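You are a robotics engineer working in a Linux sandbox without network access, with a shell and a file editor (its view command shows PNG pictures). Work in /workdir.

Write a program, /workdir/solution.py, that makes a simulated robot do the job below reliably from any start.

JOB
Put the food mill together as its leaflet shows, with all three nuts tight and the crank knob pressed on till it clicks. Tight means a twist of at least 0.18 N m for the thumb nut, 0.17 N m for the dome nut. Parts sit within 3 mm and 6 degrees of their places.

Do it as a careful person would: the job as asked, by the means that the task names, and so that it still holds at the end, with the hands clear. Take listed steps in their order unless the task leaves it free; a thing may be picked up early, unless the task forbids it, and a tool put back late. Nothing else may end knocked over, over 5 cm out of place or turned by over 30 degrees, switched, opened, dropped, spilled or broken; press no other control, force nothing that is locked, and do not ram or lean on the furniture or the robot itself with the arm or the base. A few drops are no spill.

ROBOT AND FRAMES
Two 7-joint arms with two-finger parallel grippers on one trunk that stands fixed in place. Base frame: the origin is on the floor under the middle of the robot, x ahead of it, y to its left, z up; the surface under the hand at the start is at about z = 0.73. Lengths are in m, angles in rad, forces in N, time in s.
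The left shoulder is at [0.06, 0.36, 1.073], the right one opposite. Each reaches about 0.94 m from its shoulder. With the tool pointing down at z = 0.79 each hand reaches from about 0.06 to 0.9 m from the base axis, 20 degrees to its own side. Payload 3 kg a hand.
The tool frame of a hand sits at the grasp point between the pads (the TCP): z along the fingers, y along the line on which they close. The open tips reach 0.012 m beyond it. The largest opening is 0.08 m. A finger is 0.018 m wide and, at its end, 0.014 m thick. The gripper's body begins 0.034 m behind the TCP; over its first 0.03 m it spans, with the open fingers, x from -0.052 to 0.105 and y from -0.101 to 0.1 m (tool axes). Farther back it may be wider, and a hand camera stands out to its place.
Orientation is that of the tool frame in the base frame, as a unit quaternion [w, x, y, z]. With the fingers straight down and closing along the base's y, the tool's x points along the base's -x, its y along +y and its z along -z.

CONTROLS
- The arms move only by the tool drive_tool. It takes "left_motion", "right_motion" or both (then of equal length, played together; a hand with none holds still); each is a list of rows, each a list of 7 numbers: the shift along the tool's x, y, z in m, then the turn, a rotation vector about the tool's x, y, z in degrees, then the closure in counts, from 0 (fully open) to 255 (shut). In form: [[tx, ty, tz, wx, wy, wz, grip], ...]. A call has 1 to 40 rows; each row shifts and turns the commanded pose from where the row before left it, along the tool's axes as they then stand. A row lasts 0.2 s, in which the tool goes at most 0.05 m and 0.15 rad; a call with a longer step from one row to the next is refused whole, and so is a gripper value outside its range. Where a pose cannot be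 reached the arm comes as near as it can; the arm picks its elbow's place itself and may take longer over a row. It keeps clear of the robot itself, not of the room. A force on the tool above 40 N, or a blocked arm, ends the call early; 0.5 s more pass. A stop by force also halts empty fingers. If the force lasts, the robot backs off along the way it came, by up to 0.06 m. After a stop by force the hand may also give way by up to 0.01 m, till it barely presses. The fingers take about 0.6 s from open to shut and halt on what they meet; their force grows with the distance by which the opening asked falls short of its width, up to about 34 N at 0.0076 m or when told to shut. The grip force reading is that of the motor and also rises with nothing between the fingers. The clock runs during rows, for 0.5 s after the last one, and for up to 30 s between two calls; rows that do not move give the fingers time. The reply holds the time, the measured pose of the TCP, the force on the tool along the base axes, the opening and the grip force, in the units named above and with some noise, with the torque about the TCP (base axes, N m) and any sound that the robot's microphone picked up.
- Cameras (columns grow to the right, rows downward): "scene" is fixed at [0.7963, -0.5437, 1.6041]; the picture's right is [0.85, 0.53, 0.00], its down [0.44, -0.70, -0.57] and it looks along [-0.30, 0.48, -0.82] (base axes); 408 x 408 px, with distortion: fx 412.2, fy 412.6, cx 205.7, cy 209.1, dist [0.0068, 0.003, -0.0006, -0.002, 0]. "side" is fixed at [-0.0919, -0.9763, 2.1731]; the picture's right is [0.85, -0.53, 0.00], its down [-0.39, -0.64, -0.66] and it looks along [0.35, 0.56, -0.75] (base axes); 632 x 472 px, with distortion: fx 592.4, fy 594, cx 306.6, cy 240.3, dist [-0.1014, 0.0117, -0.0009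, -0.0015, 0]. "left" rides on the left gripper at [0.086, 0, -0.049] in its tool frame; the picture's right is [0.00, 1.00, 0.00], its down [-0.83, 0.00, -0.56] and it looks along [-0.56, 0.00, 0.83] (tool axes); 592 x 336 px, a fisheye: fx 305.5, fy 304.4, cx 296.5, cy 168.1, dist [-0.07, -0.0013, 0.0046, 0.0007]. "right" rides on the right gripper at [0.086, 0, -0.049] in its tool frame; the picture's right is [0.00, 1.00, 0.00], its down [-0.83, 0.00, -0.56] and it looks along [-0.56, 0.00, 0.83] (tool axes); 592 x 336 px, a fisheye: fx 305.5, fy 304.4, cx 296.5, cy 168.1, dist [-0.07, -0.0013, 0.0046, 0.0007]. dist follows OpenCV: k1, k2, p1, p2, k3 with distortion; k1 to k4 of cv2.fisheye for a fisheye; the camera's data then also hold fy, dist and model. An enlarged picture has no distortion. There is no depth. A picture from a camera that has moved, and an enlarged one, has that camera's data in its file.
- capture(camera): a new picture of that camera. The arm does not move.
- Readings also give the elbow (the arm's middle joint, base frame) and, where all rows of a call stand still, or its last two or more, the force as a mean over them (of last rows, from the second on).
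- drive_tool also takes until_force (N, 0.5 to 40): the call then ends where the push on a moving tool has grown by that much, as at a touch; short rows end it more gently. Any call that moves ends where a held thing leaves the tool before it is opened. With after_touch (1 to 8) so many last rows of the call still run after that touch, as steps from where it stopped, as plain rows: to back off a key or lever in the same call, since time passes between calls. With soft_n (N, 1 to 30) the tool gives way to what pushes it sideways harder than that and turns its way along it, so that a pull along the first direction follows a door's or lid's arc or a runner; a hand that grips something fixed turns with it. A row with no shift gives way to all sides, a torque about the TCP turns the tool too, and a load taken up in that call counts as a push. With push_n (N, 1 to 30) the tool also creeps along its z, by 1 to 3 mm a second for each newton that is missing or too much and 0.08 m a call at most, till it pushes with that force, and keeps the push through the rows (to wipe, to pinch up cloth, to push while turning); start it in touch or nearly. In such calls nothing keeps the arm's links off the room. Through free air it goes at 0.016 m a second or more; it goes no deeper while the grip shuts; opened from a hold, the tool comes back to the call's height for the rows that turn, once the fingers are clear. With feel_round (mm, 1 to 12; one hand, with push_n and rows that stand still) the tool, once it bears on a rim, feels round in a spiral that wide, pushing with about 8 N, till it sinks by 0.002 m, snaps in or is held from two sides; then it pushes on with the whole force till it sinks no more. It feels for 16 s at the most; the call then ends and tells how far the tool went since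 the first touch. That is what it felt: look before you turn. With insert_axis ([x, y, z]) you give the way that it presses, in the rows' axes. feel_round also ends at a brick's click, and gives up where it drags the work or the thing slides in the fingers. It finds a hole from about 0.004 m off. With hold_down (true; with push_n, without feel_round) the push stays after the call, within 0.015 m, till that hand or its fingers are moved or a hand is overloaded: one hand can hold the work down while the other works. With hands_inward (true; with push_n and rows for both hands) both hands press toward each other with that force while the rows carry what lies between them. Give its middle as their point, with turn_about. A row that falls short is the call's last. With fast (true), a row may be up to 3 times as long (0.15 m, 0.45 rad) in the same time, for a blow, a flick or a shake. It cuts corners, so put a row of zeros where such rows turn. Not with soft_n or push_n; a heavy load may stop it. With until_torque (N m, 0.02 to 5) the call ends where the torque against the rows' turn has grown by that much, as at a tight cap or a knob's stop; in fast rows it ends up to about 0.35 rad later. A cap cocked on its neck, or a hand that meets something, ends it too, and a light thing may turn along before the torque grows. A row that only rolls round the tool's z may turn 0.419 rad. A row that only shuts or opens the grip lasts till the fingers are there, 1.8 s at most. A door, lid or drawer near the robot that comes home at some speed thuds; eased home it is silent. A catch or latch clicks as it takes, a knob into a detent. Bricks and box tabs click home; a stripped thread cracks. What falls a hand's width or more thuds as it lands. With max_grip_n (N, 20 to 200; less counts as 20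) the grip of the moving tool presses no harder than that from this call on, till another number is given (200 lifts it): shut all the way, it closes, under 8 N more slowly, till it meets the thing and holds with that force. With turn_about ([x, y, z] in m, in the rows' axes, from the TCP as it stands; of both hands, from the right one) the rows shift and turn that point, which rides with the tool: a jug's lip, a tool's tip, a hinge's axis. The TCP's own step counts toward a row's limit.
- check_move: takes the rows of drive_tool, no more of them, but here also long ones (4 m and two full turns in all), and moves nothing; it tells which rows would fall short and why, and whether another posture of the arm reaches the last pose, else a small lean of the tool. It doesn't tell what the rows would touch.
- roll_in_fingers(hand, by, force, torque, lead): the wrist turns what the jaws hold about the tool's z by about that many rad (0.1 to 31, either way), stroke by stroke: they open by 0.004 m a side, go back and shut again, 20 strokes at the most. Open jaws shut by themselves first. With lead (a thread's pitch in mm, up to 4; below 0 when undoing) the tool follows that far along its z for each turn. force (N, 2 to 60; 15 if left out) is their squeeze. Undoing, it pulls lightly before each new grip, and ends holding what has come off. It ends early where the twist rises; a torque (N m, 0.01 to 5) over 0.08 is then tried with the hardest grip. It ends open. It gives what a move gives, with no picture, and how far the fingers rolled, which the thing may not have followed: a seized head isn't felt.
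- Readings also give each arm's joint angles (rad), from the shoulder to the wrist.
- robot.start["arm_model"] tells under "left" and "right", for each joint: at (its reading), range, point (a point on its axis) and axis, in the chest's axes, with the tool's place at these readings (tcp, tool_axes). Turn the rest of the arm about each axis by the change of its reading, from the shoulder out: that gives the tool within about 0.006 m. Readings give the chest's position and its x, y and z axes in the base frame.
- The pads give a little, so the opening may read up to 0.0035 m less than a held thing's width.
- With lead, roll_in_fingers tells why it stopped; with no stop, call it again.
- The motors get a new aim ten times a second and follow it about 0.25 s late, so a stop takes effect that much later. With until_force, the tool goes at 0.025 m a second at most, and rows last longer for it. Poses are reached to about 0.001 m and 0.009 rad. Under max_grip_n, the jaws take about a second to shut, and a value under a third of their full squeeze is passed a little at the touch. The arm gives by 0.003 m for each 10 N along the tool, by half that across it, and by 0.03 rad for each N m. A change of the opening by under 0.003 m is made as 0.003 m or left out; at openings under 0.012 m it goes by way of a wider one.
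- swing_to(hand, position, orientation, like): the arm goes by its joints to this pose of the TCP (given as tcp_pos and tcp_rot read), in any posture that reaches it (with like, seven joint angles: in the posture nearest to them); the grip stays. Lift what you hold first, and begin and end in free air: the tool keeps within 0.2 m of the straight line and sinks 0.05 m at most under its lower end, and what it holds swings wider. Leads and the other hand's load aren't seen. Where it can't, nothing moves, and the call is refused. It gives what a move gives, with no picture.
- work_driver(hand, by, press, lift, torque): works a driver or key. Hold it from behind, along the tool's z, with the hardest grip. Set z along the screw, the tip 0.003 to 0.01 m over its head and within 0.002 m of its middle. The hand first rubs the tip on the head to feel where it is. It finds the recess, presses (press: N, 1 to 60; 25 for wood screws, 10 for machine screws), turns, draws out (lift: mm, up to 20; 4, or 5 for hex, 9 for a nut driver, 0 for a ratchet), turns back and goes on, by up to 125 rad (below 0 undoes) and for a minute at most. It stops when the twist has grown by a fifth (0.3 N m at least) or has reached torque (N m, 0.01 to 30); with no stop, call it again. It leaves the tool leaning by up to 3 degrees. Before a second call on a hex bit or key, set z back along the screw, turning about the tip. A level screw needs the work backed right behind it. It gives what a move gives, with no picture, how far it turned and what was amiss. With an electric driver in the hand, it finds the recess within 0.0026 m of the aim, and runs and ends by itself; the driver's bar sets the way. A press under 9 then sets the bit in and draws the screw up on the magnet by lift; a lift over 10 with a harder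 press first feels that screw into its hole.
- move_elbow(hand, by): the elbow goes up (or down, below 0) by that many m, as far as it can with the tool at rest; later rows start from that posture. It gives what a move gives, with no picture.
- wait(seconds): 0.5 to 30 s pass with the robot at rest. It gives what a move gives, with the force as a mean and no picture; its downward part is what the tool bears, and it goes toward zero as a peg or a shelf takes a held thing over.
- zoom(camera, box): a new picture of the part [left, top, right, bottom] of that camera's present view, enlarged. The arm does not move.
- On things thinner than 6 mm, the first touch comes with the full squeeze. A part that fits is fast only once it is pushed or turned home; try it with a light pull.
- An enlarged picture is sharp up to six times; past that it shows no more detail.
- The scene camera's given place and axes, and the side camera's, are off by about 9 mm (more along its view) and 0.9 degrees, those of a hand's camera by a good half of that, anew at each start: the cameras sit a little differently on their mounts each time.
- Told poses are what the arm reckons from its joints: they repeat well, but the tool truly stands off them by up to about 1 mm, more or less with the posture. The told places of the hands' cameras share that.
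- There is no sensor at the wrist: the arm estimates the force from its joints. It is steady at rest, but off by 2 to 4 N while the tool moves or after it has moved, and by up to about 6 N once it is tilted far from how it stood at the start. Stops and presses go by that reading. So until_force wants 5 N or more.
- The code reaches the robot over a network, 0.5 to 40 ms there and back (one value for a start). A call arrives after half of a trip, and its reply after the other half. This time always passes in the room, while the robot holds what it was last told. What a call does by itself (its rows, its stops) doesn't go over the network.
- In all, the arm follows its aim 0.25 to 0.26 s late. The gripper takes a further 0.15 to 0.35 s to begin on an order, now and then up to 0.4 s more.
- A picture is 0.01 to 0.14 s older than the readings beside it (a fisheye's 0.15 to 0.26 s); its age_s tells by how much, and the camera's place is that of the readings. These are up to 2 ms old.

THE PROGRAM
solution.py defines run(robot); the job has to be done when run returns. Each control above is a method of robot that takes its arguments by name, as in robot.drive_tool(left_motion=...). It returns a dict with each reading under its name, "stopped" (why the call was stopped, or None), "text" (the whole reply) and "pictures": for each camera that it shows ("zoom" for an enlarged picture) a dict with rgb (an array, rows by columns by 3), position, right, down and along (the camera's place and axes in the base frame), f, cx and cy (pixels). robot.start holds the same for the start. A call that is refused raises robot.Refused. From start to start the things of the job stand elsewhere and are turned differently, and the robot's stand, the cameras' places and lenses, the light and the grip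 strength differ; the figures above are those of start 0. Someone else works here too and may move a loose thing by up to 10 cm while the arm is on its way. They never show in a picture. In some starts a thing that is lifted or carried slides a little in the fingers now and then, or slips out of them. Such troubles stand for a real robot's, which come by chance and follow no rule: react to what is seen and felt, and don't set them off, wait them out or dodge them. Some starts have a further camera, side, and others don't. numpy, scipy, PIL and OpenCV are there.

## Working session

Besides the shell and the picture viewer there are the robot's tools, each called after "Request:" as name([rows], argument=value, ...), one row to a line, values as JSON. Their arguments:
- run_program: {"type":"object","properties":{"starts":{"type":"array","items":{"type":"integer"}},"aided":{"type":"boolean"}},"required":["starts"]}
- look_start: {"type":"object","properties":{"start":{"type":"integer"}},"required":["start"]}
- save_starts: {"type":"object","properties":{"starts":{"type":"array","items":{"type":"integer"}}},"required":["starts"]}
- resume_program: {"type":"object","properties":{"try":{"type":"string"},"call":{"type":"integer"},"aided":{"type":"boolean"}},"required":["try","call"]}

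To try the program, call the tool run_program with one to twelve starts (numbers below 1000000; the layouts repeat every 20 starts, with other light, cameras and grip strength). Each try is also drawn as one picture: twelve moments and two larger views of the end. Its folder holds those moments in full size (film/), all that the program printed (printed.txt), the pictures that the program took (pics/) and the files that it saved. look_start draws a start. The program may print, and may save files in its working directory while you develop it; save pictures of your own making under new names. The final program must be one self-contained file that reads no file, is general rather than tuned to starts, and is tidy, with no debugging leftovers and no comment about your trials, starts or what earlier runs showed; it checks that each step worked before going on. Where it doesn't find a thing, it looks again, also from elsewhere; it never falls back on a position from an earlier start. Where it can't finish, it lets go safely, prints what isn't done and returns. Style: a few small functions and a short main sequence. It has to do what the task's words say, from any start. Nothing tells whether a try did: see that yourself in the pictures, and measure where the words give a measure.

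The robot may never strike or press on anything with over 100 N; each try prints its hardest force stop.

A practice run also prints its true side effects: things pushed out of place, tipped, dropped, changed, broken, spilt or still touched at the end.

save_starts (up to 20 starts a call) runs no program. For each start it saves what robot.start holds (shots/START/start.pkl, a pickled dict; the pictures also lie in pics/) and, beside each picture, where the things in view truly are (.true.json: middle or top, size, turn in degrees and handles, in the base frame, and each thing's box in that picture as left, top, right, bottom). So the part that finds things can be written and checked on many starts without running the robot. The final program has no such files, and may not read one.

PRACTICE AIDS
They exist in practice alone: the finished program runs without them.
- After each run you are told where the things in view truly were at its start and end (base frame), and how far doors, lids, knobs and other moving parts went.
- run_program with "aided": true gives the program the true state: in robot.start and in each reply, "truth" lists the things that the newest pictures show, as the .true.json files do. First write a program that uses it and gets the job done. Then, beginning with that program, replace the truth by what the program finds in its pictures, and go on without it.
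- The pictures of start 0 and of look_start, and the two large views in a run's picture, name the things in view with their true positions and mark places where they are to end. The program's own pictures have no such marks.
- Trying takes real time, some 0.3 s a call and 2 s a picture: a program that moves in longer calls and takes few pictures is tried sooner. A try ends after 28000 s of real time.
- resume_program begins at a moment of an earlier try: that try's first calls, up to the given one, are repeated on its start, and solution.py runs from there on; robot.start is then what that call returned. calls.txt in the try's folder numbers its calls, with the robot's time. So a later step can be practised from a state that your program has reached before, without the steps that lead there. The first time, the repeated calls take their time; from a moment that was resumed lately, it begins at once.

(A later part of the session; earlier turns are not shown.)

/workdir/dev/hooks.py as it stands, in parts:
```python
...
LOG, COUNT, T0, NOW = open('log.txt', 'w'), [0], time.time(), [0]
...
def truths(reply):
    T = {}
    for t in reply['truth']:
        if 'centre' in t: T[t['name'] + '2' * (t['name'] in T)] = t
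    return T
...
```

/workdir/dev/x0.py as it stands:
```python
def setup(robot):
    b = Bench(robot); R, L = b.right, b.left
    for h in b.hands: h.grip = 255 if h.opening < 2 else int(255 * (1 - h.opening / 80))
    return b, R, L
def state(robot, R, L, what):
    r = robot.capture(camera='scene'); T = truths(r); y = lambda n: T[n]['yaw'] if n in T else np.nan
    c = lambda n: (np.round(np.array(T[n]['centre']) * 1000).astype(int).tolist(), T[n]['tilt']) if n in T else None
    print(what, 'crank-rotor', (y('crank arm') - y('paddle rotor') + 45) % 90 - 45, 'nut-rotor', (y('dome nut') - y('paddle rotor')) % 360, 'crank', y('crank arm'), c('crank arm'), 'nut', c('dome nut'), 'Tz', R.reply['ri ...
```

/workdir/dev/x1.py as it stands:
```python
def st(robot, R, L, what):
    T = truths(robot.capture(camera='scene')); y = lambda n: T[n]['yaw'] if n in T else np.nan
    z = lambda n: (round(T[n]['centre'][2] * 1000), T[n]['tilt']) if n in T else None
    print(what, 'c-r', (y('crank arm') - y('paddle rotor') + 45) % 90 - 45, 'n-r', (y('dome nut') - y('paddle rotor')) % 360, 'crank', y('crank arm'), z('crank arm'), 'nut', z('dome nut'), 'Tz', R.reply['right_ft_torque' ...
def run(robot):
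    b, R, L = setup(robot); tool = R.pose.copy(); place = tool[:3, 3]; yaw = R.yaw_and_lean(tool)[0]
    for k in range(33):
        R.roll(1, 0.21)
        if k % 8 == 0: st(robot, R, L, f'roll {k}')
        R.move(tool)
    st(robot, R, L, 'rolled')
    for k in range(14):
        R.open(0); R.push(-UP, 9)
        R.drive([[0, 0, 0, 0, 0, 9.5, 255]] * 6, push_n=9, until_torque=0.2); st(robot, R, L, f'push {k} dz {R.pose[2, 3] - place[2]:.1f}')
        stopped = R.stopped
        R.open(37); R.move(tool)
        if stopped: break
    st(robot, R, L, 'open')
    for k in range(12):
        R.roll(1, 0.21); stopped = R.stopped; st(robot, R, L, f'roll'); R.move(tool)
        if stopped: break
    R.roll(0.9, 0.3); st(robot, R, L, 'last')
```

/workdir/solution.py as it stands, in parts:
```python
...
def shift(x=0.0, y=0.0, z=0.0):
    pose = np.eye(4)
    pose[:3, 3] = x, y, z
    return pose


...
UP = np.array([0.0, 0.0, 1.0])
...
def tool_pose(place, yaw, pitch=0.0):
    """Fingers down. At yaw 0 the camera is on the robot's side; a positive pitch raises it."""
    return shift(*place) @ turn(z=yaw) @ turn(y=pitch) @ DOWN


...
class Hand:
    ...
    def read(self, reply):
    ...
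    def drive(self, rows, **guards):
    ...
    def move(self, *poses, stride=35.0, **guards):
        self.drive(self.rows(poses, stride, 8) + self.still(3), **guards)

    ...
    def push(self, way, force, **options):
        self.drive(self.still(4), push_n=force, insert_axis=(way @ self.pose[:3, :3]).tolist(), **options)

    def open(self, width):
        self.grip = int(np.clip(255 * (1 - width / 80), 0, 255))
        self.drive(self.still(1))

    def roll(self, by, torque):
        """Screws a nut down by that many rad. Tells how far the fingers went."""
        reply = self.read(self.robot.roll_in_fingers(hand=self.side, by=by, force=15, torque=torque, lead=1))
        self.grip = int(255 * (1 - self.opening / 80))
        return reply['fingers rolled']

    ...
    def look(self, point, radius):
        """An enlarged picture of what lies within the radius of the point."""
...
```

Request:
resume_program(try="027_start70", call=435, aided=true)

```text
start 70: the program ran to its end; ended at 1866 s after 111 calls; force stops 0; side effects: none; picture: runs/030_start70/film.png
truly, at the start (base frame, m): mill hopper middle [0.477, -0.231, 0.799], turned -90.0 degrees; sieve disc middle [0.575, 0.125, 0.757], turned 90.0 degrees; paddle rotor middle [0.561, 0.002, 0.791], turned -170.0 degrees; cross bar middle [0.475, 0.05, 0.751], turned -90.0 degrees; bearing bush middle [0.421, -0.087, 0.747], turned 101.0 degrees; crank arm middle [0.389, 0.071, 0.758], turned 133.0 degrees; thumb nut middle [0.294, 0.172, 0.737], turned -133.0 degrees; thumb nut middle [0.433, 0.203, 0.742], turned 1.0 degrees; dome nut middle [0.28, 0.086, 0.738], turned 26.0 degrees; crank knob middle [0.427, -0.017, 0.753], turned -55.0 degrees; shaker beaker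 middle [0.53, 0.27, 0.796], turned -90.0 degrees; gravy shaker leaflet middle [0.844, 0.27, 0.863], turned -90.0 degrees; food mill leaflet middle [0.777, -0.272, 0.863], turned -95.0 degrees; sealing ring middle [0.427, 0.275, 0.75], turned 90.0 degrees; tea towel middle [0.438, -0.529, 0.759], its own corners [[0.587, -0.484, 0.737], [0.45, -0.507, 0.737], [0.318, -0.603, 0.748], [0.409, -0.542, 0.788]], 19% lying open; wooden tray middle [0.46, -0.505, 0.747], turned -90.0 degrees
truly, at the end (base frame, m): mill hopper middle [0.478, -0.231, 0.799], turned -89.0 degrees; sieve disc middle [0.513, -0.231, 0.787], turned 70.0 degrees; paddle rotor middle [0.513, -0.232, 0.835], turned -127.0 degrees; cross bar middle [0.514, -0.231, 0.856], turned -89.0 degrees; bearing bush middle [0.513, -0.231, 0.86], turned 93.0 degrees; crank arm middle [0.484, -0.214, 0.883], turned 148.0 degrees; thumb nut middle [0.512, -0.13, 0.866], turned 80.0 degrees; thumb nut middle [0.515, -0.33, 0.866], turned -92.0 degrees; dome nut middle [0.513, -0.232, 0.887], turned 69.0 degrees; crank knob middle [0.427, -0.017, 0.753], turned -55.0 degrees; mill parts board middle [0.48, 0.05, 0.744], turned -90.0 degrees; food mill leaflet middle [0.777, -0.272, 0.863], turned -95.0 degrees; wooden tray middle [0.46, -0.505, 0.747], turned -90.0 degrees; tea towel middle [0.438, -0.529, 0.759], its own corners [[0.587, -0.484, 0.737], [0.45, -0.507, 0.737], [0.318, -0.603, 0.748], [0.409, -0.542, 0.788]], 19% lying open
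roll 0 c-r 0.0 n-r 232.0 crank -55.0 (880, 8) nut (893, 2) Tz -0.02 
roll 8 c-r 0.0 n-r 307.0 crank 148.0 (881, 6) nut (892, 0) Tz 0.0 
roll 16 c-r 0.0 n-r 236.0 crank 148.0 (881, 7) nut (891, 1) Tz 0.09 
roll 24 c-r 0.0 n-r 160.0 crank 148.0 (881, 7) nut (890, 0) Tz -0.02 
roll 32 c-r -1.0 n-r 75.0 crank 147.0 (881, 6) nut (888, 0) Tz 0.01 
rolled c-r -1.0 n-r 75.0 crank 147.0 (881, 6) nut (888, 0) Tz 0.03 
push 0 dz -0.1 c-r 0.0 n-r 28.0 crank 151.0 (881, 5) nut (888, 1) Tz 0.11 stopped in row 6 (right hand):
open c-r 0.0 n-r 28.0 crank 151.0 (881, 5) nut (888, 1) Tz -0.07 
roll c-r 1.0 n-r 332.0 crank 149.0 (881, 5) nut (888, 1) Tz 0.01 
roll c-r 1.0 n-r 275.0 crank 149.0 (881, 4) nut (888, 1) Tz -0.08 
roll c-r 3.0 n-r 221.0 crank 149.0 (881, 4) nut (888, 0) Tz 0.07 
roll c-r 3.0 n-r 163.0 crank 149.0 (882, 3) nut (888, 1) Tz -0.11 
roll c-r 3.0 n-r 106.0 crank 150.0 (882, 3) nut (887, 0) Tz -0.13 
roll c-r 4.0 n-r 49.0 crank 150.0 (882, 2) nut (887, 0) Tz -0.03 
roll c-r 5.0 n-r 352.0 crank 151.0 (882, 2) nut (887, 1) Tz -0.1 
roll c-r 5.0 n-r 294.0 crank 151.0 (883, 1) nut (887, 1) Tz 0.04 
roll c-r 5.0 n-r 249.0 crank 151.0 (883, 0) nut (887, 0) Tz 0.01 
roll c-r 5.0 n-r 243.0 crank 149.0 (883, 0) nut (887, 0) Tz 0.2 the twist at the wrist rose to
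last c-r 5.0 n-r 196.0 crank 148.0 (883, 0) nut (887, 0) Tz 0.01
```

```bash
cd /workdir && grep -n "roll_in" runs/030_start70/calls.txt | sed -n '50,53p'; python - <<'EOF'
s=open('dev/x1.py').read()
a=s.index("    for k in range(33):"); b=s.index("    st(robot, R, L, 'rolled')")
s=s[:a]+s[b:]
s=s.replace("until_torque=0.2","until_torque=0.4").replace("range(14)","range(12)").replace("push(-UP, 9)","push(-UP, 11)").replace("push_n=9","push_n=11")
open('dev/x1.py','w').write(s)
EOF
cat src/*.py dev/hooks.py dev/x0.py dev/x1.py > solution.py; sed -n '503,510p' runs/030_start70/calls.txt
```

```text
502:502 1724.9 s roll_in_fingers
504:504 1734.5 s roll_in_fingers
515:515 1752.9 s roll_in_fingers
518:518 1762.5 s roll_in_fingers
503 1727.6 s drive_tool
504 1734.5 s roll_in_fingers
505 1734.5 s capture
506 1737.3 s drive_tool
507 1737.3 s capture
508 1738.4 s drive_tool
509 1739.7 s drive_tool
510 1742.2 s drive_tool
```

Request:
resume_program(try="030_start70", call=507, aided=true)

```text
start 70: the program ran to its end; ended at 1888 s after 64 calls; force stops 0; side effects: none; picture: runs/031_start70/film.png
truly, at the start (base frame, m): mill hopper middle [0.477, -0.231, 0.799], turned -90.0 degrees; sieve disc middle [0.575, 0.125, 0.757], turned 90.0 degrees; paddle rotor middle [0.561, 0.002, 0.791], turned -170.0 degrees; cross bar middle [0.475, 0.05, 0.751], turned -90.0 degrees; bearing bush middle [0.421, -0.087, 0.747], turned 101.0 degrees; crank arm middle [0.389, 0.071, 0.758], turned 133.0 degrees; thumb nut middle [0.294, 0.172, 0.737], turned -133.0 degrees; thumb nut middle [0.433, 0.203, 0.742], turned 1.0 degrees; dome nut middle [0.28, 0.086, 0.738], turned 26.0 degrees; crank knob middle [0.427, -0.017, 0.753], turned -55.0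 degrees; shaker beaker middle [0.53, 0.27, 0.796], turned -90.0 degrees; gravy shaker leaflet middle [0.844, 0.27, 0.863], turned -90.0 degrees; food mill leaflet middle [0.777, -0.272, 0.863], turned -95.0 degrees; sealing ring middle [0.427, 0.275, 0.75], turned 90.0 degrees; tea towel middle [0.438, -0.529, 0.759], its own corners [[0.587, -0.484, 0.737], [0.45, -0.507, 0.737], [0.318, -0.603, 0.748], [0.409, -0.542, 0.788]], 19% lying open; wooden tray middle [0.46, -0.505, 0.747], turned -90.0 degrees
truly, at the end (base frame, m): mill hopper middle [0.478, -0.23, 0.799], turned -89.0 degrees; sieve disc middle [0.514, -0.231, 0.787], turned 68.0 degrees; paddle rotor middle [0.514, -0.231, 0.835], turned -131.0 degrees; cross bar middle [0.515, -0.23, 0.856], turned -89.0 degrees; bearing bush middle [0.514, -0.231, 0.86], turned 92.0 degrees; crank arm middle [0.485, -0.212, 0.883], turned 146.0 degrees; thumb nut middle [0.512, -0.13, 0.866], turned 81.0 degrees; thumb nut middle [0.516, -0.329, 0.866], turned -91.0 degrees; dome nut middle [0.514, -0.231, 0.887], turned 105.0 degrees; crank knob middle [0.427, -0.017, 0.753], turned -55.0 degrees; mill parts board middle [0.48, 0.05, 0.744], turned -90.0 degrees; food mill leaflet middle [0.777, -0.272, 0.863], turned -95.0 degrees; wooden tray middle [0.46, -0.505, 0.747], turned -90.0 degrees; tea towel middle [0.438, -0.529, 0.759], its own corners [[0.587, -0.484, 0.737], [0.45, -0.507, 0.737], [0.318, -0.603, 0.748], [0.409, -0.542, 0.788]], 19% lying open
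rolled c-r -1.0 n-r 75.0 crank 147.0 (881, 6) nut (888, 0) Tz 0.03 
push 0 dz -0.3 c-r 1.0 n-r 18.0 crank 149.0 (881, 5) nut (888, 1) Tz 0.15 
push 1 dz -1.9 c-r 0.0 n-r 1.0 crank 148.0 (882, 4) nut (888, 0) Tz 0.02 
push 2 dz -2.0 c-r 0.0 n-r 346.0 crank 147.0 (882, 4) nut (888, 0) Tz 0.15 
push 3 dz -2.2 c-r 0.0 n-r 329.0 crank 146.0 (882, 4) nut (888, 0) Tz 0.08 
push 4 dz -2.5 c-r 0.0 n-r 325.0 crank 148.0 (882, 3) nut (888, 1) Tz 0.08 
push 5 dz -5.7 c-r 0.0 n-r 314.0 crank 142.0 (881, 4) nut (888, 1) Tz 0.2 stopped in row 5 (right hand):
open c-r 0.0 n-r 314.0 crank 144.0 (881, 5) nut (888, 1) Tz 0.05 
roll c-r 1.0 n-r 260.0 crank 145.0 (881, 5) nut (888, 1) Tz -0.05 
roll c-r 2.0 n-r 204.0 crank 145.0 (881, 4) nut (888, 1) Tz -0.09 
roll c-r 2.0 n-r 151.0 crank 146.0 (882, 3) nut (888, 0) Tz -0.05 
roll c-r 2.0 n-r 95.0 crank 145.0 (882, 3) nut (887, 1) Tz -0.08 
roll c-r 4.0 n-r 40.0 crank 147.0 (882, 2) nut (887, 0) Tz 0.03 
roll c-r 4.0 n-r 343.0 crank 146.0 (883, 2) nut (887, 1) Tz 0.1 
roll c-r 5.0 n-r 286.0 crank 148.0 (883, 0) nut (887, 0) Tz -0.13 
roll c-r 7.0 n-r 236.0 crank 145.0 (883, 0) nut (887, 0) Tz 0.03 the twist at the wrist rose to
last c-r 7.0 n-r 236.0 crank 146.0 (883, 0) nut (887, 0) Tz -0.05
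```

```bash
cd /workdir && python - <<'EOF'
s=open('dev/x1.py').read()
s=s.replace("    for k in range(12):\n        R.open(0)","    R.move(shift(z=3.5) @ tool)\n    for k in range(12):\n        R.open(0)")
s=s.replace("R.open(37); R.move(tool)\n        if stopped","R.open(37); R.move(shift(z=3.5) @ tool)\n        if stopped")
s=s.replace("    st(robot, R, L, 'open')","    R.move(tool); st(robot, R, L, 'open')")
open('dev/x1.py','w').write(s)
EOF
cat src/*.py dev/hooks.py dev/x0.py dev/x1.py > solution.py
```

```text
(no output)
```

Request:
resume_program(try="030_start70", call=507, aided=true)

```text
start 70: the program ran to its end; ended at 1899 s after 87 calls; force stops 0; side effects: none; picture: runs/032_start70/film.png
truly, at the start (base frame, m): mill hopper middle [0.477, -0.231, 0.799], turned -90.0 degrees; sieve disc middle [0.575, 0.125, 0.757], turned 90.0 degrees; paddle rotor middle [0.561, 0.002, 0.791], turned -170.0 degrees; cross bar middle [0.475, 0.05, 0.751], turned -90.0 degrees; bearing bush middle [0.421, -0.087, 0.747], turned 101.0 degrees; crank arm middle [0.389, 0.071, 0.758], turned 133.0 degrees; thumb nut middle [0.294, 0.172, 0.737], turned -133.0 degrees; thumb nut middle [0.433, 0.203, 0.742], turned 1.0 degrees; dome nut middle [0.28, 0.086, 0.738], turned 26.0 degrees; crank knob middle [0.427, -0.017, 0.753], turned -55.0 degrees; shaker beaker middle [0.53, 0.27, 0.796], turned -90.0 degrees; gravy shaker leaflet middle [0.844, 0.27, 0.863], turned -90.0 degrees; food mill leaflet middle [0.777, -0.272, 0.863], turned -95.0 degrees; sealing ring middle [0.427, 0.275, 0.75], turned 90.0 degrees; tea towel middle [0.438, -0.529, 0.759], its own corners [[0.587, -0.484, 0.737], [0.45, -0.507, 0.737], [0.318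, -0.603, 0.748], [0.409, -0.542, 0.788]], 19% lying open; wooden tray middle [0.46, -0.505, 0.747], turned -90.0 degrees
truly, at the end (base frame, m): mill hopper middle [0.478, -0.231, 0.799], turned -89.0 degrees; sieve disc middle [0.513, -0.231, 0.787], turned 69.0 degrees; paddle rotor middle [0.514, -0.231, 0.835], turned -126.0 degrees; cross bar middle [0.514, -0.231, 0.856], turned -89.0 degrees; bearing bush middle [0.514, -0.231, 0.86], turned 111.0 degrees; crank arm middle [0.485, -0.214, 0.883], turned 149.0 degrees; thumb nut middle [0.512, -0.13, 0.866], turned 80.0 degrees; thumb nut middle [0.515, -0.33, 0.866], turned -92.0 degrees; dome nut middle [0.514, -0.231, 0.887], turned 39.0 degrees; crank knob middle [0.427, -0.017, 0.753], turned -55.0 degrees; mill parts board middle [0.48, 0.05, 0.744], turned -90.0 degrees; food mill leaflet middle [0.777, -0.272, 0.863], turned -95.0 degrees; wooden tray middle [0.46, -0.505, 0.747], turned -90.0 degrees; tea towel middle [0.438, -0.529, 0.759], its own corners [[0.587, -0.484, 0.737], [0.45, -0.507, 0.737], [0.318, -0.603, 0.748], [0.409, -0.542, 0.788]], 19% lying open
rolled c-r -1.0 n-r 75.0 crank 147.0 (881, 6) nut (888, 0) Tz 0.03 
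push 0 dz 3.1 c-r 1.0 n-r 18.0 crank 149.0 (881, 5) nut (888, 2) Tz 0.09 
push 1 dz -1.4 c-r 1.0 n-r 326.0 crank 149.0 (882, 3) nut (888, 1) Tz -0.03 
push 2 dz -1.3 c-r -2.0 n-r 288.0 crank 149.0 (882, 3) nut (888, 1) Tz -0.04 
push 3 dz -0.8 c-r 0.0 n-r 232.0 crank 152.0 (882, 4) nut (888, 1) Tz -0.09 
push 4 dz -0.9 c-r 1.0 n-r 175.0 crank 158.0 (882, 3) nut (888, 1) Tz -0.07 
push 5 dz -0.7 c-r 2.0 n-r 119.0 crank 168.0 (883, 2) nut (887, 1) Tz -0.08 
push 6 dz -1.2 c-r 1.0 n-r 62.0 crank 174.0 (883, 2) nut (887, 2) Tz 0.19 
push 7 dz -1.1 c-r 2.0 n-r 5.0 crank -173.0 (883, 1) nut (887, 1) Tz 0.06 
push 8 dz -1.5 c-r 2.0 n-r 316.0 crank -163.0 (884, 1) nut (887, 1) Tz -0.04 
push 9 dz -1.4 c-r 3.0 n-r 258.0 crank -137.0 (884, 1) nut (887, 1) Tz 0.02 
push 10 dz -1.3 c-r 3.0 n-r 243.0 crank -158.0 (884, 1) nut (887, 1) Tz 0.0 
push 11 dz -0.3 c-r 3.0 n-r 243.0 crank 166.0 (884, 1) nut (887, 1) Tz 0.06 
open c-r 4.0 n-r 243.0 crank 179.0 (883, 0) nut (887, 0) Tz 0.02 
roll c-r 5.0 n-r 222.0 crank 150.0 (883, 0) nut (887, 0) Tz -0.03 
roll c-r 4.0 n-r 199.0 crank 149.0 (883, 0) nut (887, 0) Tz -0.01 
roll c-r 5.0 n-r 181.0 crank 149.0 (883, 1) nut (887, 1) Tz -0.05 the twist at the wrist rose to
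last c-r 5.0 n-r 165.0 crank 149.0 (883, 0) nut (887, 0) Tz 0.05
```

```bash
cd /workdir && for d in runs/02[2-7]_start*; do [ -f $d/log.txt ] && grep -q "] last" $d/log.txt && echo "$(basename $d): $(grep -B1 '] last' $d/log.txt | grep -v '^--' | sed -E 's/^\[[0-9]+\] //; s/\[.*\]//; s/the twist at the wrist rose to the torque asked for/T/; s/rolled //; s/last /+/' | tr '\n' ' ' | cut -c1-200)"; done; grep -l "crack" runs/*/log.txt runs/*/printed.txt 2>/dev/null | head; grep -h "crack" runs/*/log.txt runs/*/printed.txt 2>/dev/null | cut -c1-250 | head -5
```

```text
022_start40: 37.32  T +0.91 None 37.39  T +0.04 T 45.49  T +0.91 None 
022_start44: 38.23  T +0.91 None 37.74  T +0.31 T 42.49  T +0.91 None 
022_start46: 38.23  T +0.91 None 38.50  T +0.91 None 
022_start50: 38.44  T +0.91 None 37.63  T +0.17 T 
022_start53: 37.67  T +0.91 None 38.16  T +0.91 None 42.16  T +0.91 None 
022_start55: 37.74  T +0.91 None 37.84  T +0.91 None 43.57  T +0.91 None 
022_start57: 38.73  T +0.91 None 37.65  T +0.91 None 
027_start70: 37.74  T +0.70 T 37.27  T +0.16 T 44.36  T +0.91 None 
027_start71: 37.67  T +0.91 None 37.68  T +0.91 None 44.97  T +0.91 None 
```

```bash
cd /workdir && cat > dev/x1.py <<'EOF'
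def nr(robot):
    T = truths(robot.capture(camera='scene')); y = lambda n: T[n]['yaw'] if n in T else np.nan
    return (y('dome nut') - y('paddle rotor')) % 360, (y('crank arm') - y('paddle rotor') + 45) % 90 - 45
def run(robot):
    b, R, L = setup(robot); tool = R.pose.copy(); place = tool[:3, 3]
    for k in range(9):
        R.roll(1, 0.21); R.move(tool)
    r = robot.wait(seconds=2); F0 = np.array(r['left_force']); print(F0, nr(robot))
    tangent = np.array([np.sin(np.radians(158)), -np.cos(np.radians(158)), 0])
    for k in range(9):
        R.move(tool_pose(place, 165)); R.open(0); T0 = robot.wait(seconds=1)['right_ft_torque'][2]; out = []
        for j in range(3):
            R.drive([[0, 0, 0, 0, 0, 4, 255]] * 3); heard = R.reply.get('heard')
            r = robot.wait(seconds=1.5)
            out.append(f"TR {r['right_ft_torque'][2] - T0:.2f} TL {(np.array(r['left_force']) - F0) @ tangent * 0.066:.2f} {heard or ''}")
        print(nr(robot), ' | '.join(out), (R.stopped or '')[:50])
        R.open(37)
EOF
cat src/*.py dev/hooks.py dev/x0.py dev/x1.py > solution.py
```

```text
(no output)
```

Request:
resume_program(try="030_start70", call=507, aided=true)

```text
start 70: the program ran to its end; ended at 1979 s after 119 calls; force stops 0; side effects: none; picture: runs/033_start70/film.png
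truly, at the start (base frame, m): mill hopper middle [0.477, -0.231, 0.799], turned -90.0 degrees; sieve disc middle [0.575, 0.125, 0.757], turned 90.0 degrees; paddle rotor middle [0.561, 0.002, 0.791], turned -170.0 degrees; cross bar middle [0.475, 0.05, 0.751], turned -90.0 degrees; bearing bush middle [0.421, -0.087, 0.747], turned 101.0 degrees; crank arm middle [0.389, 0.071, 0.758], turned 133.0 degrees; thumb nut middle [0.294, 0.172, 0.737], turned -133.0 degrees; thumb nut middle [0.433, 0.203, 0.742], turned 1.0 degrees; dome nut middle [0.28, 0.086, 0.738], turned 26.0 degrees; crank knob middle [0.427, -0.017, 0.753], turned -55.0 degrees; shaker beaker middle [0.53, 0.27, 0.796], turned -90.0 degrees; gravy shaker leaflet middle [0.844, 0.27, 0.863], turned -90.0 degrees; food mill leaflet middle [0.777, -0.272, 0.863], turned -95.0 degrees; sealing ring middle [0.427, 0.275, 0.75], turned 90.0 degrees; tea towel middle [0.438, -0.529, 0.759], its own corners [[0.587, -0.484, 0.737], [0.45, -0.507, 0.737], [0.318, -0.603, 0.748], [0.409, -0.542, 0.788]], 19% lying open; wooden tray middle [0.46, -0.505, 0.747], turned -90.0 degrees
truly, at the end (base frame, m): mill hopper middle [0.478, -0.23, 0.799], turned -89.0 degrees; sieve disc middle [0.514, -0.231, 0.787], turned 68.0 degrees; paddle rotor middle [0.514, -0.231, 0.835], turned -127.0 degrees; cross bar middle [0.514, -0.231, 0.856], turned -89.0 degrees; bearing bush middle [0.514, -0.231, 0.86], turned 106.0 degrees; crank arm middle [0.485, -0.213, 0.883], turned 149.0 degrees; thumb nut middle [0.512, -0.13, 0.866], turned 80.0 degrees; thumb nut middle [0.515, -0.33, 0.866], turned -92.0 degrees; dome nut middle [0.514, -0.231, 0.887], turned 36.0 degrees; crank knob middle [0.427, -0.017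, 0.753], turned -55.0 degrees; mill parts board middle [0.48, 0.05, 0.744], turned -90.0 degrees; food mill leaflet middle [0.777, -0.272, 0.863], turned -95.0 degrees; wooden tray middle [0.46, -0.505, 0.747], turned -90.0 degrees; tea towel middle [0.438, -0.529, 0.759], its own corners [[0.587, -0.484, 0.737], [0.45, -0.507, 0.737], [0.318, -0.603, 0.748], [0.409, -0.542, 0.788]], 19% lying open
[-1.1  0.2  2.8] (297.0, 5.0)
(262.0, 6.0) TR -0.05 TL 0.03  | TR -0.08 TL 0.03  | TR -0.14 TL 0.02  
(233.0, 5.0) TR 0.01 TL 0.18  | TR 0.26 TL 0.35  | TR 0.21 TL 0.47  
(199.0, 5.0) TR 0.09 TL 0.20  | TR 0.05 TL 0.23  | TR 0.14 TL 0.25  
(168.0, 6.0) TR 0.43 TL 0.23  | TR 0.34 TL 0.21  | TR 0.35 TL 0.25  
(163.0, 6.0) TR -0.01 TL 0.10  | TR 0.21 TL 0.27  | TR 0.27 TL 0.33  
(163.0, 6.0) TR 0.03 TL 0.09  | TR 0.17 TL 0.32  | TR 0.30 TL 0.27  
(163.0, 6.0) TR 0.00 TL -0.05  | TR 0.38 TL 0.18  | TR 0.26 TL 0.26  
(163.0, 6.0) TR -0.11 TL -0.02  | TR 0.17 TL 0.19  | TR -0.01 TL 0.20  
(163.0, 6.0) TR 0.03 TL -0.07  | TR 0.35 TL 0.22  | TR 0.41 TL 0.25
```

```bash
cd /workdir && cat > dev/x1.py <<'EOF'
def nr(robot):
    T = truths(robot.capture(camera='scene'))
    return [(T[n]['yaw'], T[n]['centre']) for n in ('thumb nut', 'thumb nut2', 'mill hopper') if n in T and T[n]['centre'][2] > 0.79]
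def run(robot):
    b, R, L = setup(robot); tool = R.pose.copy(); print(nr(robot))
    for k in range(14):
        R.roll(0.5, 0.21); s = R.stopped; print('soft', nr(robot), (s or '')[:30]); R.move(tool)
        if s: break
    R.roll(0.9, 0.3); print('last', nr(robot), (R.stopped or '')[:30]); R.move(tool)
    for k in range(5):
        r = R.read(robot.roll_in_fingers(hand='right', by=0.9, force=60, torque=0.45, lead=1)); R.grip = int(255 * (1 - R.opening / 80))
        print('hard', nr(robot), r['fingers rolled'], (R.stopped or '')[:30], r.get('heard'), R.pose[:3, 3] - tool[:3, 3]); R.move(tool)
    print(r['text'][:500])
EOF
cat src/*.py dev/hooks.py dev/x0.py dev/x1.py > solution.py; sed -n '284,291p' runs/027_start70/calls.txt; grep -n "rolled\|last" runs/027_start70/log.txt | sed -n '7,18p' | cut -c1-80
```

```text
284 978.1 s roll_in_fingers
285 982.0 s drive_tool
286 1002.0 s roll_in_fingers
287 1005.9 s drive_tool
288 1022.7 s roll_in_fingers
289 1026.5 s drive_tool
290 1039.7 s roll_in_fingers
291 1041.8 s drive_tool
73:[661] rolled 34.94 [-0.94  0.54 -0.07] None
74:[683] rolled 37.74 [-0.64  0.64 -0.17] the twist at the wrist rose to the tor
75:[703] last 0.70 the twist at the wrist rose to the torque asked for
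97:[859] rolled 4.99 [-0.31 -0.29 -1.65] None
98:[883] rolled 9.98 [-0.11 -0.49 -1.15] None
99:[906] rolled 14.98 [-0.61 -0.19  0.25] None
100:[930] rolled 19.97 [-0.61 -0.29 -0.95] None
101:[954] rolled 24.96 [-0.51 -0.79 -0.55] None
102:[978] rolled 29.95 [-0.61 -0.69 -1.45] None
103:[1002] rolled 34.94 [-0.81 -1.09 -0.95] None
104:[1023] rolled 37.27 [-0.61 -0.99 -0.25] the twist at the wrist rose to the t
105:[1040] last 0.16 the twist at the wrist rose to the torque asked for
```

Request:
resume_program(try="027_start70", call=287, aided=true)

```text
start 70: the program ran to its end; ended at 1156 s after 37 calls; force stops 0; side effects: none; picture: runs/034_start70/film.png
truly, at the start (base frame, m): mill hopper middle [0.477, -0.231, 0.799], turned -90.0 degrees; sieve disc middle [0.575, 0.125, 0.757], turned 90.0 degrees; paddle rotor middle [0.561, 0.002, 0.791], turned -170.0 degrees; cross bar middle [0.475, 0.05, 0.751], turned -90.0 degrees; bearing bush middle [0.421, -0.087, 0.747], turned 101.0 degrees; crank arm middle [0.389, 0.071, 0.758], turned 133.0 degrees; thumb nut middle [0.294, 0.172, 0.737], turned -133.0 degrees; thumb nut middle [0.433, 0.203, 0.742], turned 1.0 degrees; dome nut middle [0.28, 0.086, 0.738], turned 26.0 degrees; crank knob middle [0.427, -0.017, 0.753], turned -55.0 degrees; shaker beaker middle [0.53, 0.27, 0.796], turned -90.0 degrees; gravy shaker leaflet middle [0.844, 0.27, 0.863], turned -90.0 degrees; food mill leaflet middle [0.777, -0.272, 0.863], turned -95.0 degrees; sealing ring middle [0.427, 0.275, 0.75], turned 90.0 degrees; tea towel middle [0.438, -0.529, 0.759], its own corners [[0.587, -0.484, 0.737], [0.45, -0.507, 0.737], [0.318, -0.603, 0.748], [0.409, -0.542, 0.788]], 19% lying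 open; wooden tray middle [0.46, -0.505, 0.747], turned -90.0 degrees
truly, at the end (base frame, m): mill hopper middle [0.484, -0.234, 0.799], turned -94.0 degrees; sieve disc middle [0.518, -0.236, 0.787], turned 60.0 degrees; paddle rotor middle [0.519, -0.237, 0.835], turned 87.0 degrees; cross bar middle [0.52, -0.237, 0.856], turned -94.0 degrees; bearing bush middle [0.519, -0.237, 0.86], turned 123.0 degrees; crank arm middle [0.389, 0.071, 0.758], turned 133.0 degrees; thumb nut middle [0.526, -0.137, 0.866], turned 75.0 degrees; thumb nut middle [0.512, -0.336, 0.866], turned -116.0 degrees; dome nut middle [0.28, 0.086, 0.738], turned 26.0 degrees; crank knob middle [0.427, -0.017, 0.753], turned -55.0 degrees; wooden tray middle [0.46, -0.505, 0.747], turned -90.0 degrees; tea towel middle [0.438, -0.529, 0.759], its own corners [[0.587, -0.484, 0.737], [0.45, -0.507, 0.737], [0.318, -0.603, 0.748], [0.409, -0.542, 0.788]], 19% lying open; food mill leaflet middle [0.777, -0.272, 0.863], turned -95.0 degrees; goat cheese round middle [0.317, 0.573, 0.748], turned 90.0 degrees; shaker lid middle [0.427, 0.368, 0.766], turned 90.0 degrees; spout cap middle [0.342, 0.36, 0.748], turned 90.0 degrees
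[(79.0, [0.512, -0.131, 0.866]), (70.0, [0.511, -0.331, 0.867]), (-90.0, [0.476, -0.231, 0.799])]
soft [(79.0, [0.512, -0.131, 0.866]), (40.0, [0.512, -0.331, 0.867]), (-90.0, [0.477, -0.232, 0.799])] 
soft [(79.0, [0.512, -0.132, 0.866]), (9.0, [0.512, -0.332, 0.867]), (-90.0, [0.477, -0.232, 0.799])] 
soft [(79.0, [0.512, -0.132, 0.866]), (-20.0, [0.513, -0.332, 0.867]), (-90.0, [0.477, -0.232, 0.799])] 
soft [(79.0, [0.512, -0.132, 0.866]), (-48.0, [0.512, -0.332, 0.867]), (-90.0, [0.477, -0.232, 0.799])] 
soft [(79.0, [0.512, -0.133, 0.866]), (-70.0, [0.512, -0.333, 0.866]), (-90.0, [0.477, -0.233, 0.799])] 
soft [(79.0, [0.512, -0.133, 0.866]), (-87.0, [0.512, -0.333, 0.866]), (-90.0, [0.477, -0.233, 0.799])] the twist at the wrist rose to
last [(78.0, [0.512, -0.134, 0.866]), (-91.0, [0.51, -0.334, 0.866]), (-91.0, [0.476, -0.233, 0.799])] 
hard [(79.0, [0.512, -0.134, 0.866]), (-101.0, [0.511, -0.334, 0.866]), (-90.0, [0.476, -0.234, 0.799])] 0.384 the twist at the wrist rose to None [-0.8 -0.7  0.1]
hard [(77.0, [0.515, -0.135, 0.866]), (-109.0, [0.509, -0.335, 0.866]), (-92.0, [0.476, -0.234, 0.799])] 0.908  None [-1.4 -0.4 -0.1]
hard [(77.0, [0.518, -0.136, 0.866]), (-113.0, [0.512, -0.336, 0.866]), (-92.0, [0.479, -0.234, 0.799])] 0.017 the twist at the wrist rose to None [-2.3  0.5 -0.1]
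hard [(77.0, [0.521, -0.136, 0.866]), (-114.0, [0.512, -0.336, 0.866]), (-92.0, [0.481, -0.235, 0.799])] 0.017 the twist at the wrist rose to None [-1.1 -0.2 -0.6]
hard [(75.0, [0.526, -0.137, 0.866]), (-116.0, [0.512, -0.336, 0.866]), (-94.0, [0.484, -0.234, 0.799])] 0.017 the twist at the wrist rose to None [-1.6 -0.9  0. ]
time_s: 1154.9
left_tcp_pos: [0.3303, 0.5, 1.1]
left_tcp_rot: [0.0, 0.001, 1.0, -0.002]
left_force: [-1.7, -1.1, 1.6]
left_mean force: [-1.79, -1.08, 1.57]
left_ft_torque: [0.09, -0.02, -0.04]
left_opening: 0.08
left_grip_force: 0.2
left_joint angles: [-0.468, -0.817, -0.01, 2.707, -0.005, 1.253, -0.475]
left_elbow: [-0.096, 0.2821, 1.3491]
right_tcp_pos: [0.5112, -0.33, 0.8775]
right_tcp_rot: [0.003, 0.753, -0.658, 0.001]
right_force: [-0.6, 0.2, -1.7]
right_mean force: [-1.14, 0.74, -1.79]
rig
```

```bash
cd /workdir && tail -2 runs/033_start70/calls.txt; tail -1 runs/031_start70/calls.txt; cat > dev/x1.py <<'EOF'
def nr(robot):
    T = truths(robot.capture(camera='scene')); y = lambda n: T[n]['yaw'] if n in T else np.nan
    return (y('dome nut') - y('paddle rotor')) % 360, (y('crank arm') - y('paddle rotor') + 45) % 90 - 45
def dither(robot, R, L):
    place = R.pose[:3, 3].copy(); L.move(L.pose @ shift(z=-110), stride=12); L.move(shift(z=100, y=200) @ L.pose)
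    R.move(tool_pose(place, 150)); R.open(0); out = []
    for k in range(30):
        R.drive([[0, 0, 0, 0, 0, 4.37, 255]]); out.append(nr(robot))
    print('dither', np.nanmean(out, 0), np.isnan(out).sum(), [o[1] for o in out])
def run(robot):
    b, R, L = setup(robot); dither(robot, R, L)
EOF
cat src/*.py dev/hooks.py dev/x0.py dev/x1.py > solution.py
```

```text
625 1976.7 s capture
626 1978.7 s drive_tool
571 1887.5 s capture
```

Request:
resume_program(try="033_start70", call=626, aided=true)

```text
start 70: the program ran to its end; ended at 2009 s after 64 calls; force stops 0; side effects: mill dome is still touched; picture: runs/035_start70/film.png
truly, at the start (base frame, m): mill hopper middle [0.477, -0.231, 0.799], turned -90.0 degrees; sieve disc middle [0.575, 0.125, 0.757], turned 90.0 degrees; paddle rotor middle [0.561, 0.002, 0.791], turned -170.0 degrees; cross bar middle [0.475, 0.05, 0.751], turned -90.0 degrees; bearing bush middle [0.421, -0.087, 0.747], turned 101.0 degrees; crank arm middle [0.389, 0.071, 0.758], turned 133.0 degrees; thumb nut middle [0.294, 0.172, 0.737], turned -133.0 degrees; thumb nut middle [0.433, 0.203, 0.742], turned 1.0 degrees; dome nut middle [0.28, 0.086, 0.738], turned 26.0 degrees; crank knob middle [0.427, -0.017, 0.753], turned -55.0 degrees; shaker beaker middle [0.53, 0.27, 0.796], turned -90.0 degrees; gravy shaker leaflet middle [0.844, 0.27, 0.863], turned -90.0 degrees; food mill leaflet middle [0.777, -0.272, 0.863], turned -95.0 degrees; sealing ring middle [0.427, 0.275, 0.75], turned 90.0 degrees; tea towel middle [0.438, -0.529, 0.759], its own corners [[0.587, -0.484, 0.737], [0.45, -0.507, 0.737], [0.318, -0.603, 0.748], [0.409, -0.542, 0.788]], 19% lying open; wooden tray middle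 [0.46, -0.505, 0.747], turned -90.0 degrees
truly, at the end (base frame, m): mill hopper middle [0.478, -0.23, 0.799], turned -89.0 degrees; sieve disc middle [0.513, -0.23, 0.787], turned 68.0 degrees; paddle rotor middle [0.514, -0.229, 0.835], turned 106.0 degrees; cross bar middle [0.514, -0.231, 0.856], turned -89.0 degrees; bearing bush middle [0.515, -0.23, 0.861], turned 109.0 degrees; crank arm middle [0.547, -0.217, 0.882], turned 21.0 degrees; thumb nut middle [0.512, -0.13, 0.866], turned 80.0 degrees; thumb nut middle [0.515, -0.33, 0.866], turned -92.0 degrees; dome nut middle [0.516, -0.229, 0.887], turned -92.0 degrees; crank knob middle [0.427, -0.017, 0.753], turned -55.0 degrees; food mill leaflet middle [0.777, -0.272, 0.863], turned -95.0 degrees; mill parts board middle [0.48, 0.05, 0.744], turned -90.0 degrees; wooden tray middle [0.46, -0.505, 0.747], turned -90.0 degrees; shaker beaker middle [0.53, 0.27, 0.796], turned -90.0 degrees; tea towel middle [0.438, -0.529, 0.759], its own corners [[0.587, -0.484, 0.737], [0.45, -0.507, 0.737], [0.318, -0.603, 0.748], [0.409, -0.542, 0.788]], 19% lying open; sealing ring middle [0.427, 0.275, 0.75], turned 90.0 degrees
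dither [162.5   5.6] 0 [6.0, 5.0, 5.0, 6.0, 6.0, 5.0, 5.0, 5.0, 6.0, 6.0, 6.0, 5.0, 6.0, 6.0, 5.0, 6.0, 6.0, 5.0, 6.0, 6.0, 5.0, 6.0, 6.0, 5.0, 6.0, 6.0, 5.0, 6.0, 6.0, 5.0]
```

Request:
resume_program(try="031_start70", call=571, aided=true)

```text
start 70: the program ran to its end; ended at 1920 s after 64 calls; force stops 0; side effects: mill dome is still touched; picture: runs/036_start70/film.png
truly, at the start (base frame, m): mill hopper middle [0.477, -0.231, 0.799], turned -90.0 degrees; sieve disc middle [0.575, 0.125, 0.757], turned 90.0 degrees; paddle rotor middle [0.561, 0.002, 0.791], turned -170.0 degrees; cross bar middle [0.475, 0.05, 0.751], turned -90.0 degrees; bearing bush middle [0.421, -0.087, 0.747], turned 101.0 degrees; crank arm middle [0.389, 0.071, 0.758], turned 133.0 degrees; thumb nut middle [0.294, 0.172, 0.737], turned -133.0 degrees; thumb nut middle [0.433, 0.203, 0.742], turned 1.0 degrees; dome nut middle [0.28, 0.086, 0.738], turned 26.0 degrees; crank knob middle [0.427, -0.017, 0.753], turned -55.0 degrees; shaker beaker middle [0.53, 0.27, 0.796], turned -90.0 degrees; gravy shaker leaflet middle [0.844, 0.27, 0.863], turned -90.0 degrees; food mill leaflet middle [0.777, -0.272, 0.863], turned -95.0 degrees; sealing ring middle [0.427, 0.275, 0.75], turned 90.0 degrees; tea towel middle [0.438, -0.529, 0.759], its own corners [[0.587, -0.484, 0.737], [0.45, -0.507, 0.737], [0.318, -0.603, 0.748], [0.409, -0.542, 0.788]], 19% lying open; wooden tray middle [0.46, -0.505, 0.747], turned -90.0 degrees
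truly, at the end (base frame, m): mill hopper middle [0.478, -0.23, 0.799], turned -89.0 degrees; sieve disc middle [0.515, -0.23, 0.788], turned 68.0 degrees; paddle rotor middle [0.514, -0.231, 0.835], turned 99.0 degrees; cross bar middle [0.515, -0.231, 0.856], turned -89.0 degrees; bearing bush middle [0.513, -0.231, 0.861], turned 90.0 degrees; crank arm middle [0.545, -0.223, 0.885], turned 16.0 degrees; thumb nut middle [0.511, -0.13, 0.866], turned 81.0 degrees; thumb nut middle [0.516, -0.33, 0.866], turned -91.0 degrees; dome nut middle [0.512, -0.232, 0.887], turned -26.0 degrees; crank knob middle [0.427, -0.017, 0.753], turned -55.0 degrees; food mill leaflet middle [0.777, -0.272, 0.863], turned -95.0 degrees; mill parts board middle [0.48, 0.05, 0.744], turned -90.0 degrees; wooden tray middle [0.46, -0.505, 0.747], turned -90.0 degrees; shaker beaker middle [0.53, 0.27, 0.796], turned -90.0 degrees; tea towel middle [0.438, -0.529, 0.759], its own corners [[0.587, -0.484, 0.737], [0.45, -0.507, 0.737], [0.318, -0.603, 0.748], [0.409, -0.542, 0.788]], 19% lying open; sealing ring middle [0.427, 0.275, 0.75], turned 90.0 degrees
dither [235.3    6.83] 0 [7.0, 6.0, 7.0, 6.0, 7.0, 7.0, 7.0, 7.0, 7.0, 7.0, 7.0, 7.0, 7.0, 7.0, 7.0, 6.0, 7.0, 7.0, 7.0, 7.0, 6.0, 7.0, 6.0, 7.0, 7.0, 7.0, 7.0, 7.0, 7.0, 7.0]
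```

```bash
cd /workdir && cat > dev/x1.py <<'EOF'
def nr(robot):
    T = truths(robot.capture(camera='scene')); y = lambda n: T[n]['yaw'] if n in T else np.nan
    return (y('dome nut') - y('paddle rotor')) % 360, (y('crank arm') - y('paddle rotor') + 45) % 90 - 45, y('crank arm'), T['crank arm']['centre'], T['dome nut']['centre'], T['crank arm'].get('size'), T['dome nut'].get('size')
def run(robot):
    b, R, L = setup(robot); tool = R.pose.copy(); place = tool[:3, 3]; ims = []; print(place, L.pose[:3, 3])
    def shot():
        ims.append(np.vstack([cv2.resize(L.look(place - (0, 0, 10), 40).rgb, (380, 380)), cv2.resize(R.look(place - (0, 0, 10), 40).rgb, (380, 380))])); print(nr(robot), R.pose[:3, 3])
    for k in range(9):
        R.roll(1, 0.21); R.move(tool)
    shot(); R.open(0); shot()
    for k in range(2):
        R.drive([[0, 0, 0, 0, 0, 9.5, 255]] * 3); shot()
    cv2.imwrite('look.png', np.hstack(ims)[..., ::-1])
EOF
cat src/*.py dev/hooks.py dev/x0.py dev/x1.py > solution.py
```

```text
(no output)
```

Request:
resume_program(try="030_start70", call=507, aided=true)

```text
start 70: the program ran to its end; ended at 1836 s after 33 calls; force stops 0; side effects: mill crank is still touched; mill dome is still touched; picture: runs/037_start70/film.png
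truly, at the start (base frame, m): mill hopper middle [0.477, -0.231, 0.799], turned -90.0 degrees; sieve disc middle [0.575, 0.125, 0.757], turned 90.0 degrees; paddle rotor middle [0.561, 0.002, 0.791], turned -170.0 degrees; cross bar middle [0.475, 0.05, 0.751], turned -90.0 degrees; bearing bush middle [0.421, -0.087, 0.747], turned 101.0 degrees; crank arm middle [0.389, 0.071, 0.758], turned 133.0 degrees; thumb nut middle [0.294, 0.172, 0.737], turned -133.0 degrees; thumb nut middle [0.433, 0.203, 0.742], turned 1.0 degrees; dome nut middle [0.28, 0.086, 0.738], turned 26.0 degrees; crank knob middle [0.427, -0.017, 0.753], turned -55.0 degrees; shaker beaker middle [0.53, 0.27, 0.796], turned -90.0 degrees; gravy shaker leaflet middle [0.844, 0.27, 0.863], turned -90.0 degrees; food mill leaflet middle [0.777, -0.272, 0.863], turned -95.0 degrees; sealing ring middle [0.427, 0.275, 0.75], turned 90.0 degrees; tea towel middle [0.438, -0.529, 0.759], its own corners [[0.587, -0.484, 0.737], [0.45, -0.507, 0.737], [0.318, -0.603, 0.748], [0.409, -0.542, 0.788]], 19% lying open; wooden tray middle [0.46, -0.505, 0.747], turned -90.0 degrees
truly, at the end (base frame, m): mill hopper middle [0.478, -0.23, 0.799], turned -89.0 degrees; sieve disc middle [0.514, -0.23, 0.787], turned 70.0 degrees; paddle rotor middle [0.514, -0.23, 0.835], turned -129.0 degrees; cross bar middle [0.515, -0.23, 0.856], turned -89.0 degrees; bearing bush middle [0.514, -0.23, 0.86], turned 104.0 degrees; crank arm middle [0.486, -0.211, 0.883], turned 146.0 degrees; thumb nut middle [0.511, -0.129, 0.866], turned 81.0 degrees; thumb nut middle [0.516, -0.329, 0.866], turned -91.0 degrees; dome nut middle [0.514, -0.23, 0.887], turned 113.0 degrees; crank knob middle [0.427, -0.017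, 0.753], turned -55.0 degrees; mill parts board middle [0.48, 0.05, 0.744], turned -90.0 degrees; food mill leaflet middle [0.777, -0.272, 0.863], turned -95.0 degrees; wooden tray middle [0.46, -0.505, 0.747], turned -90.0 degrees; tea towel middle [0.438, -0.529, 0.759], its own corners [[0.587, -0.484, 0.737], [0.45, -0.507, 0.737], [0.318, -0.603, 0.748], [0.409, -0.542, 0.788]], 19% lying open
[ 515.  -230.6  892.6] [ 467.5 -172.3  879.4]
(293.0, 5.0, 151.0, [0.484, -0.213, 0.883], [0.514, -0.23, 0.887], [0.088, 0.021, 0.03], [0.025, 0.024, 0.017]) [ 515.  -230.4  893.1]
(293.0, 4.0, 150.0, [0.484, -0.213, 0.883], [0.514, -0.23, 0.887], [0.088, 0.021, 0.03], [0.025, 0.024, 0.017]) [ 515.  -230.4  893.1]
(266.0, 5.0, 150.0, [0.485, -0.213, 0.883], [0.514, -0.23, 0.887], [0.088, 0.021, 0.03], [0.025, 0.024, 0.017]) [ 514.9 -230.8  893. ]
(242.0, 5.0, 146.0, [0.486, -0.211, 0.883], [0.514, -0.23, 0.887], [0.088, 0.021, 0.03], [0.025, 0.024, 0.017]) [ 514.2 -231.1  892.8]
```

View /workdir/runs/037_start70/look.png

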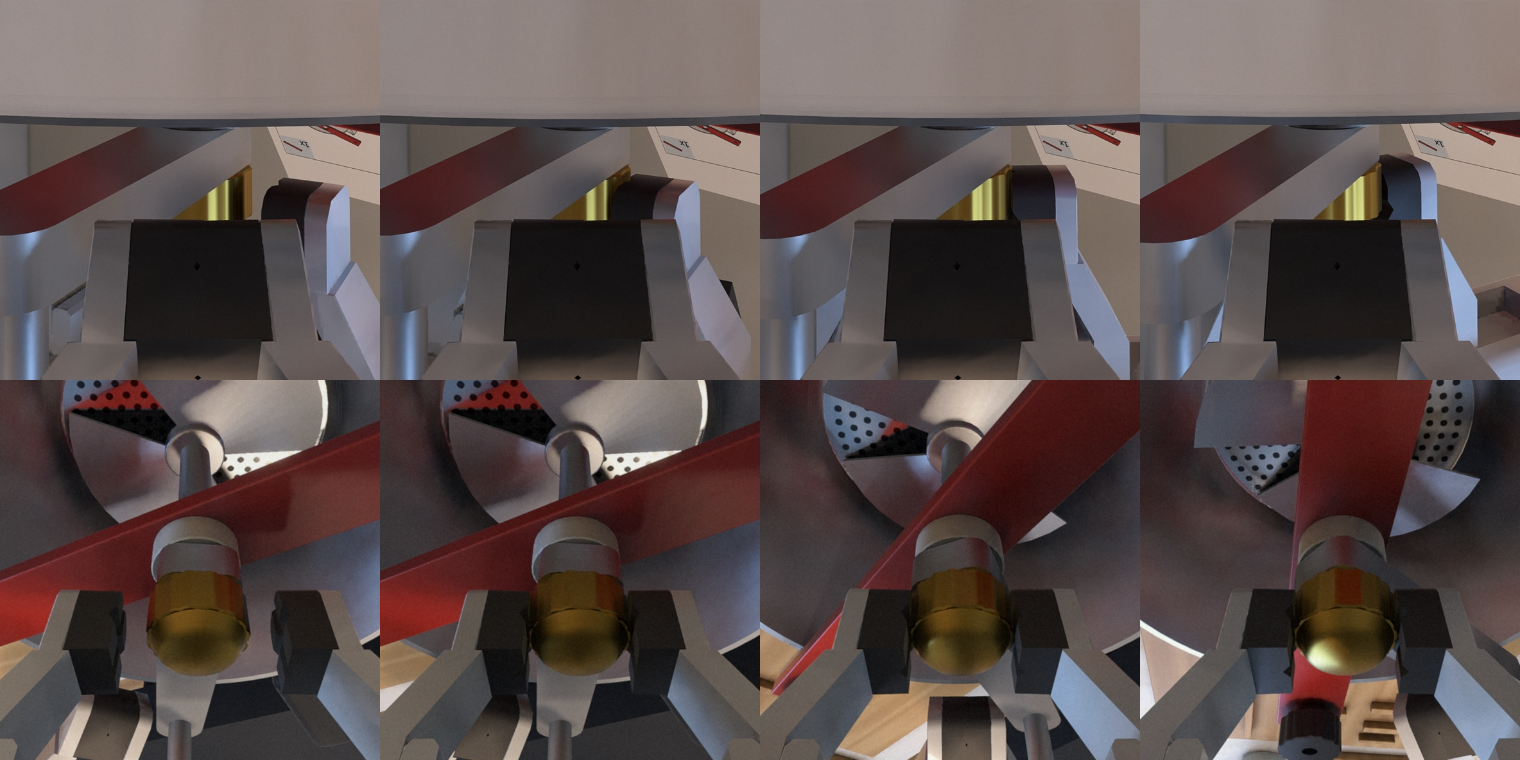

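```bash
cd /workdir && cat > dev/x1.py <<'EOF'
def nr(robot):
    T = truths(robot.capture(camera='scene')); y = lambda n: T[n]['yaw'] if n in T else np.nan
    return (y('dome nut') - y('paddle rotor')) % 360, (y('crank arm') - y('paddle rotor') + 45) % 90 - 45, y('crank arm')
def dither(robot, R, L):
    place = R.pose[:3, 3].copy(); L.move(L.pose @ shift(z=-110), stride=12); L.move(shift(z=100, y=200) @ L.pose)
    R.move(tool_pose(place, 150)); R.open(0); out = []
    for k in range(16):
        R.drive([[0, 0, 0, 0, 0, 4.37, 255]]); out.append(nr(robot))
    print('dither', np.nanmean(out, 0)[:2]); R.open(40)
def run(robot):
    b, R, L = setup(robot); tool = tool_pose((515, -230.6, 892.6), 157); print(nr(robot))
    for k in range(5):
        R.move(tool); a = R.roll(0.9, 0.5); print(a, nr(robot), (R.stopped or '')[:30], R.reply.get('heard'), R.pose[:3, 3] - tool[:3, 3])
    dither(robot, R, L)
EOF
cat src/*.py dev/hooks.py dev/x0.py dev/x1.py > solution.py
```

```text
(no output)
```

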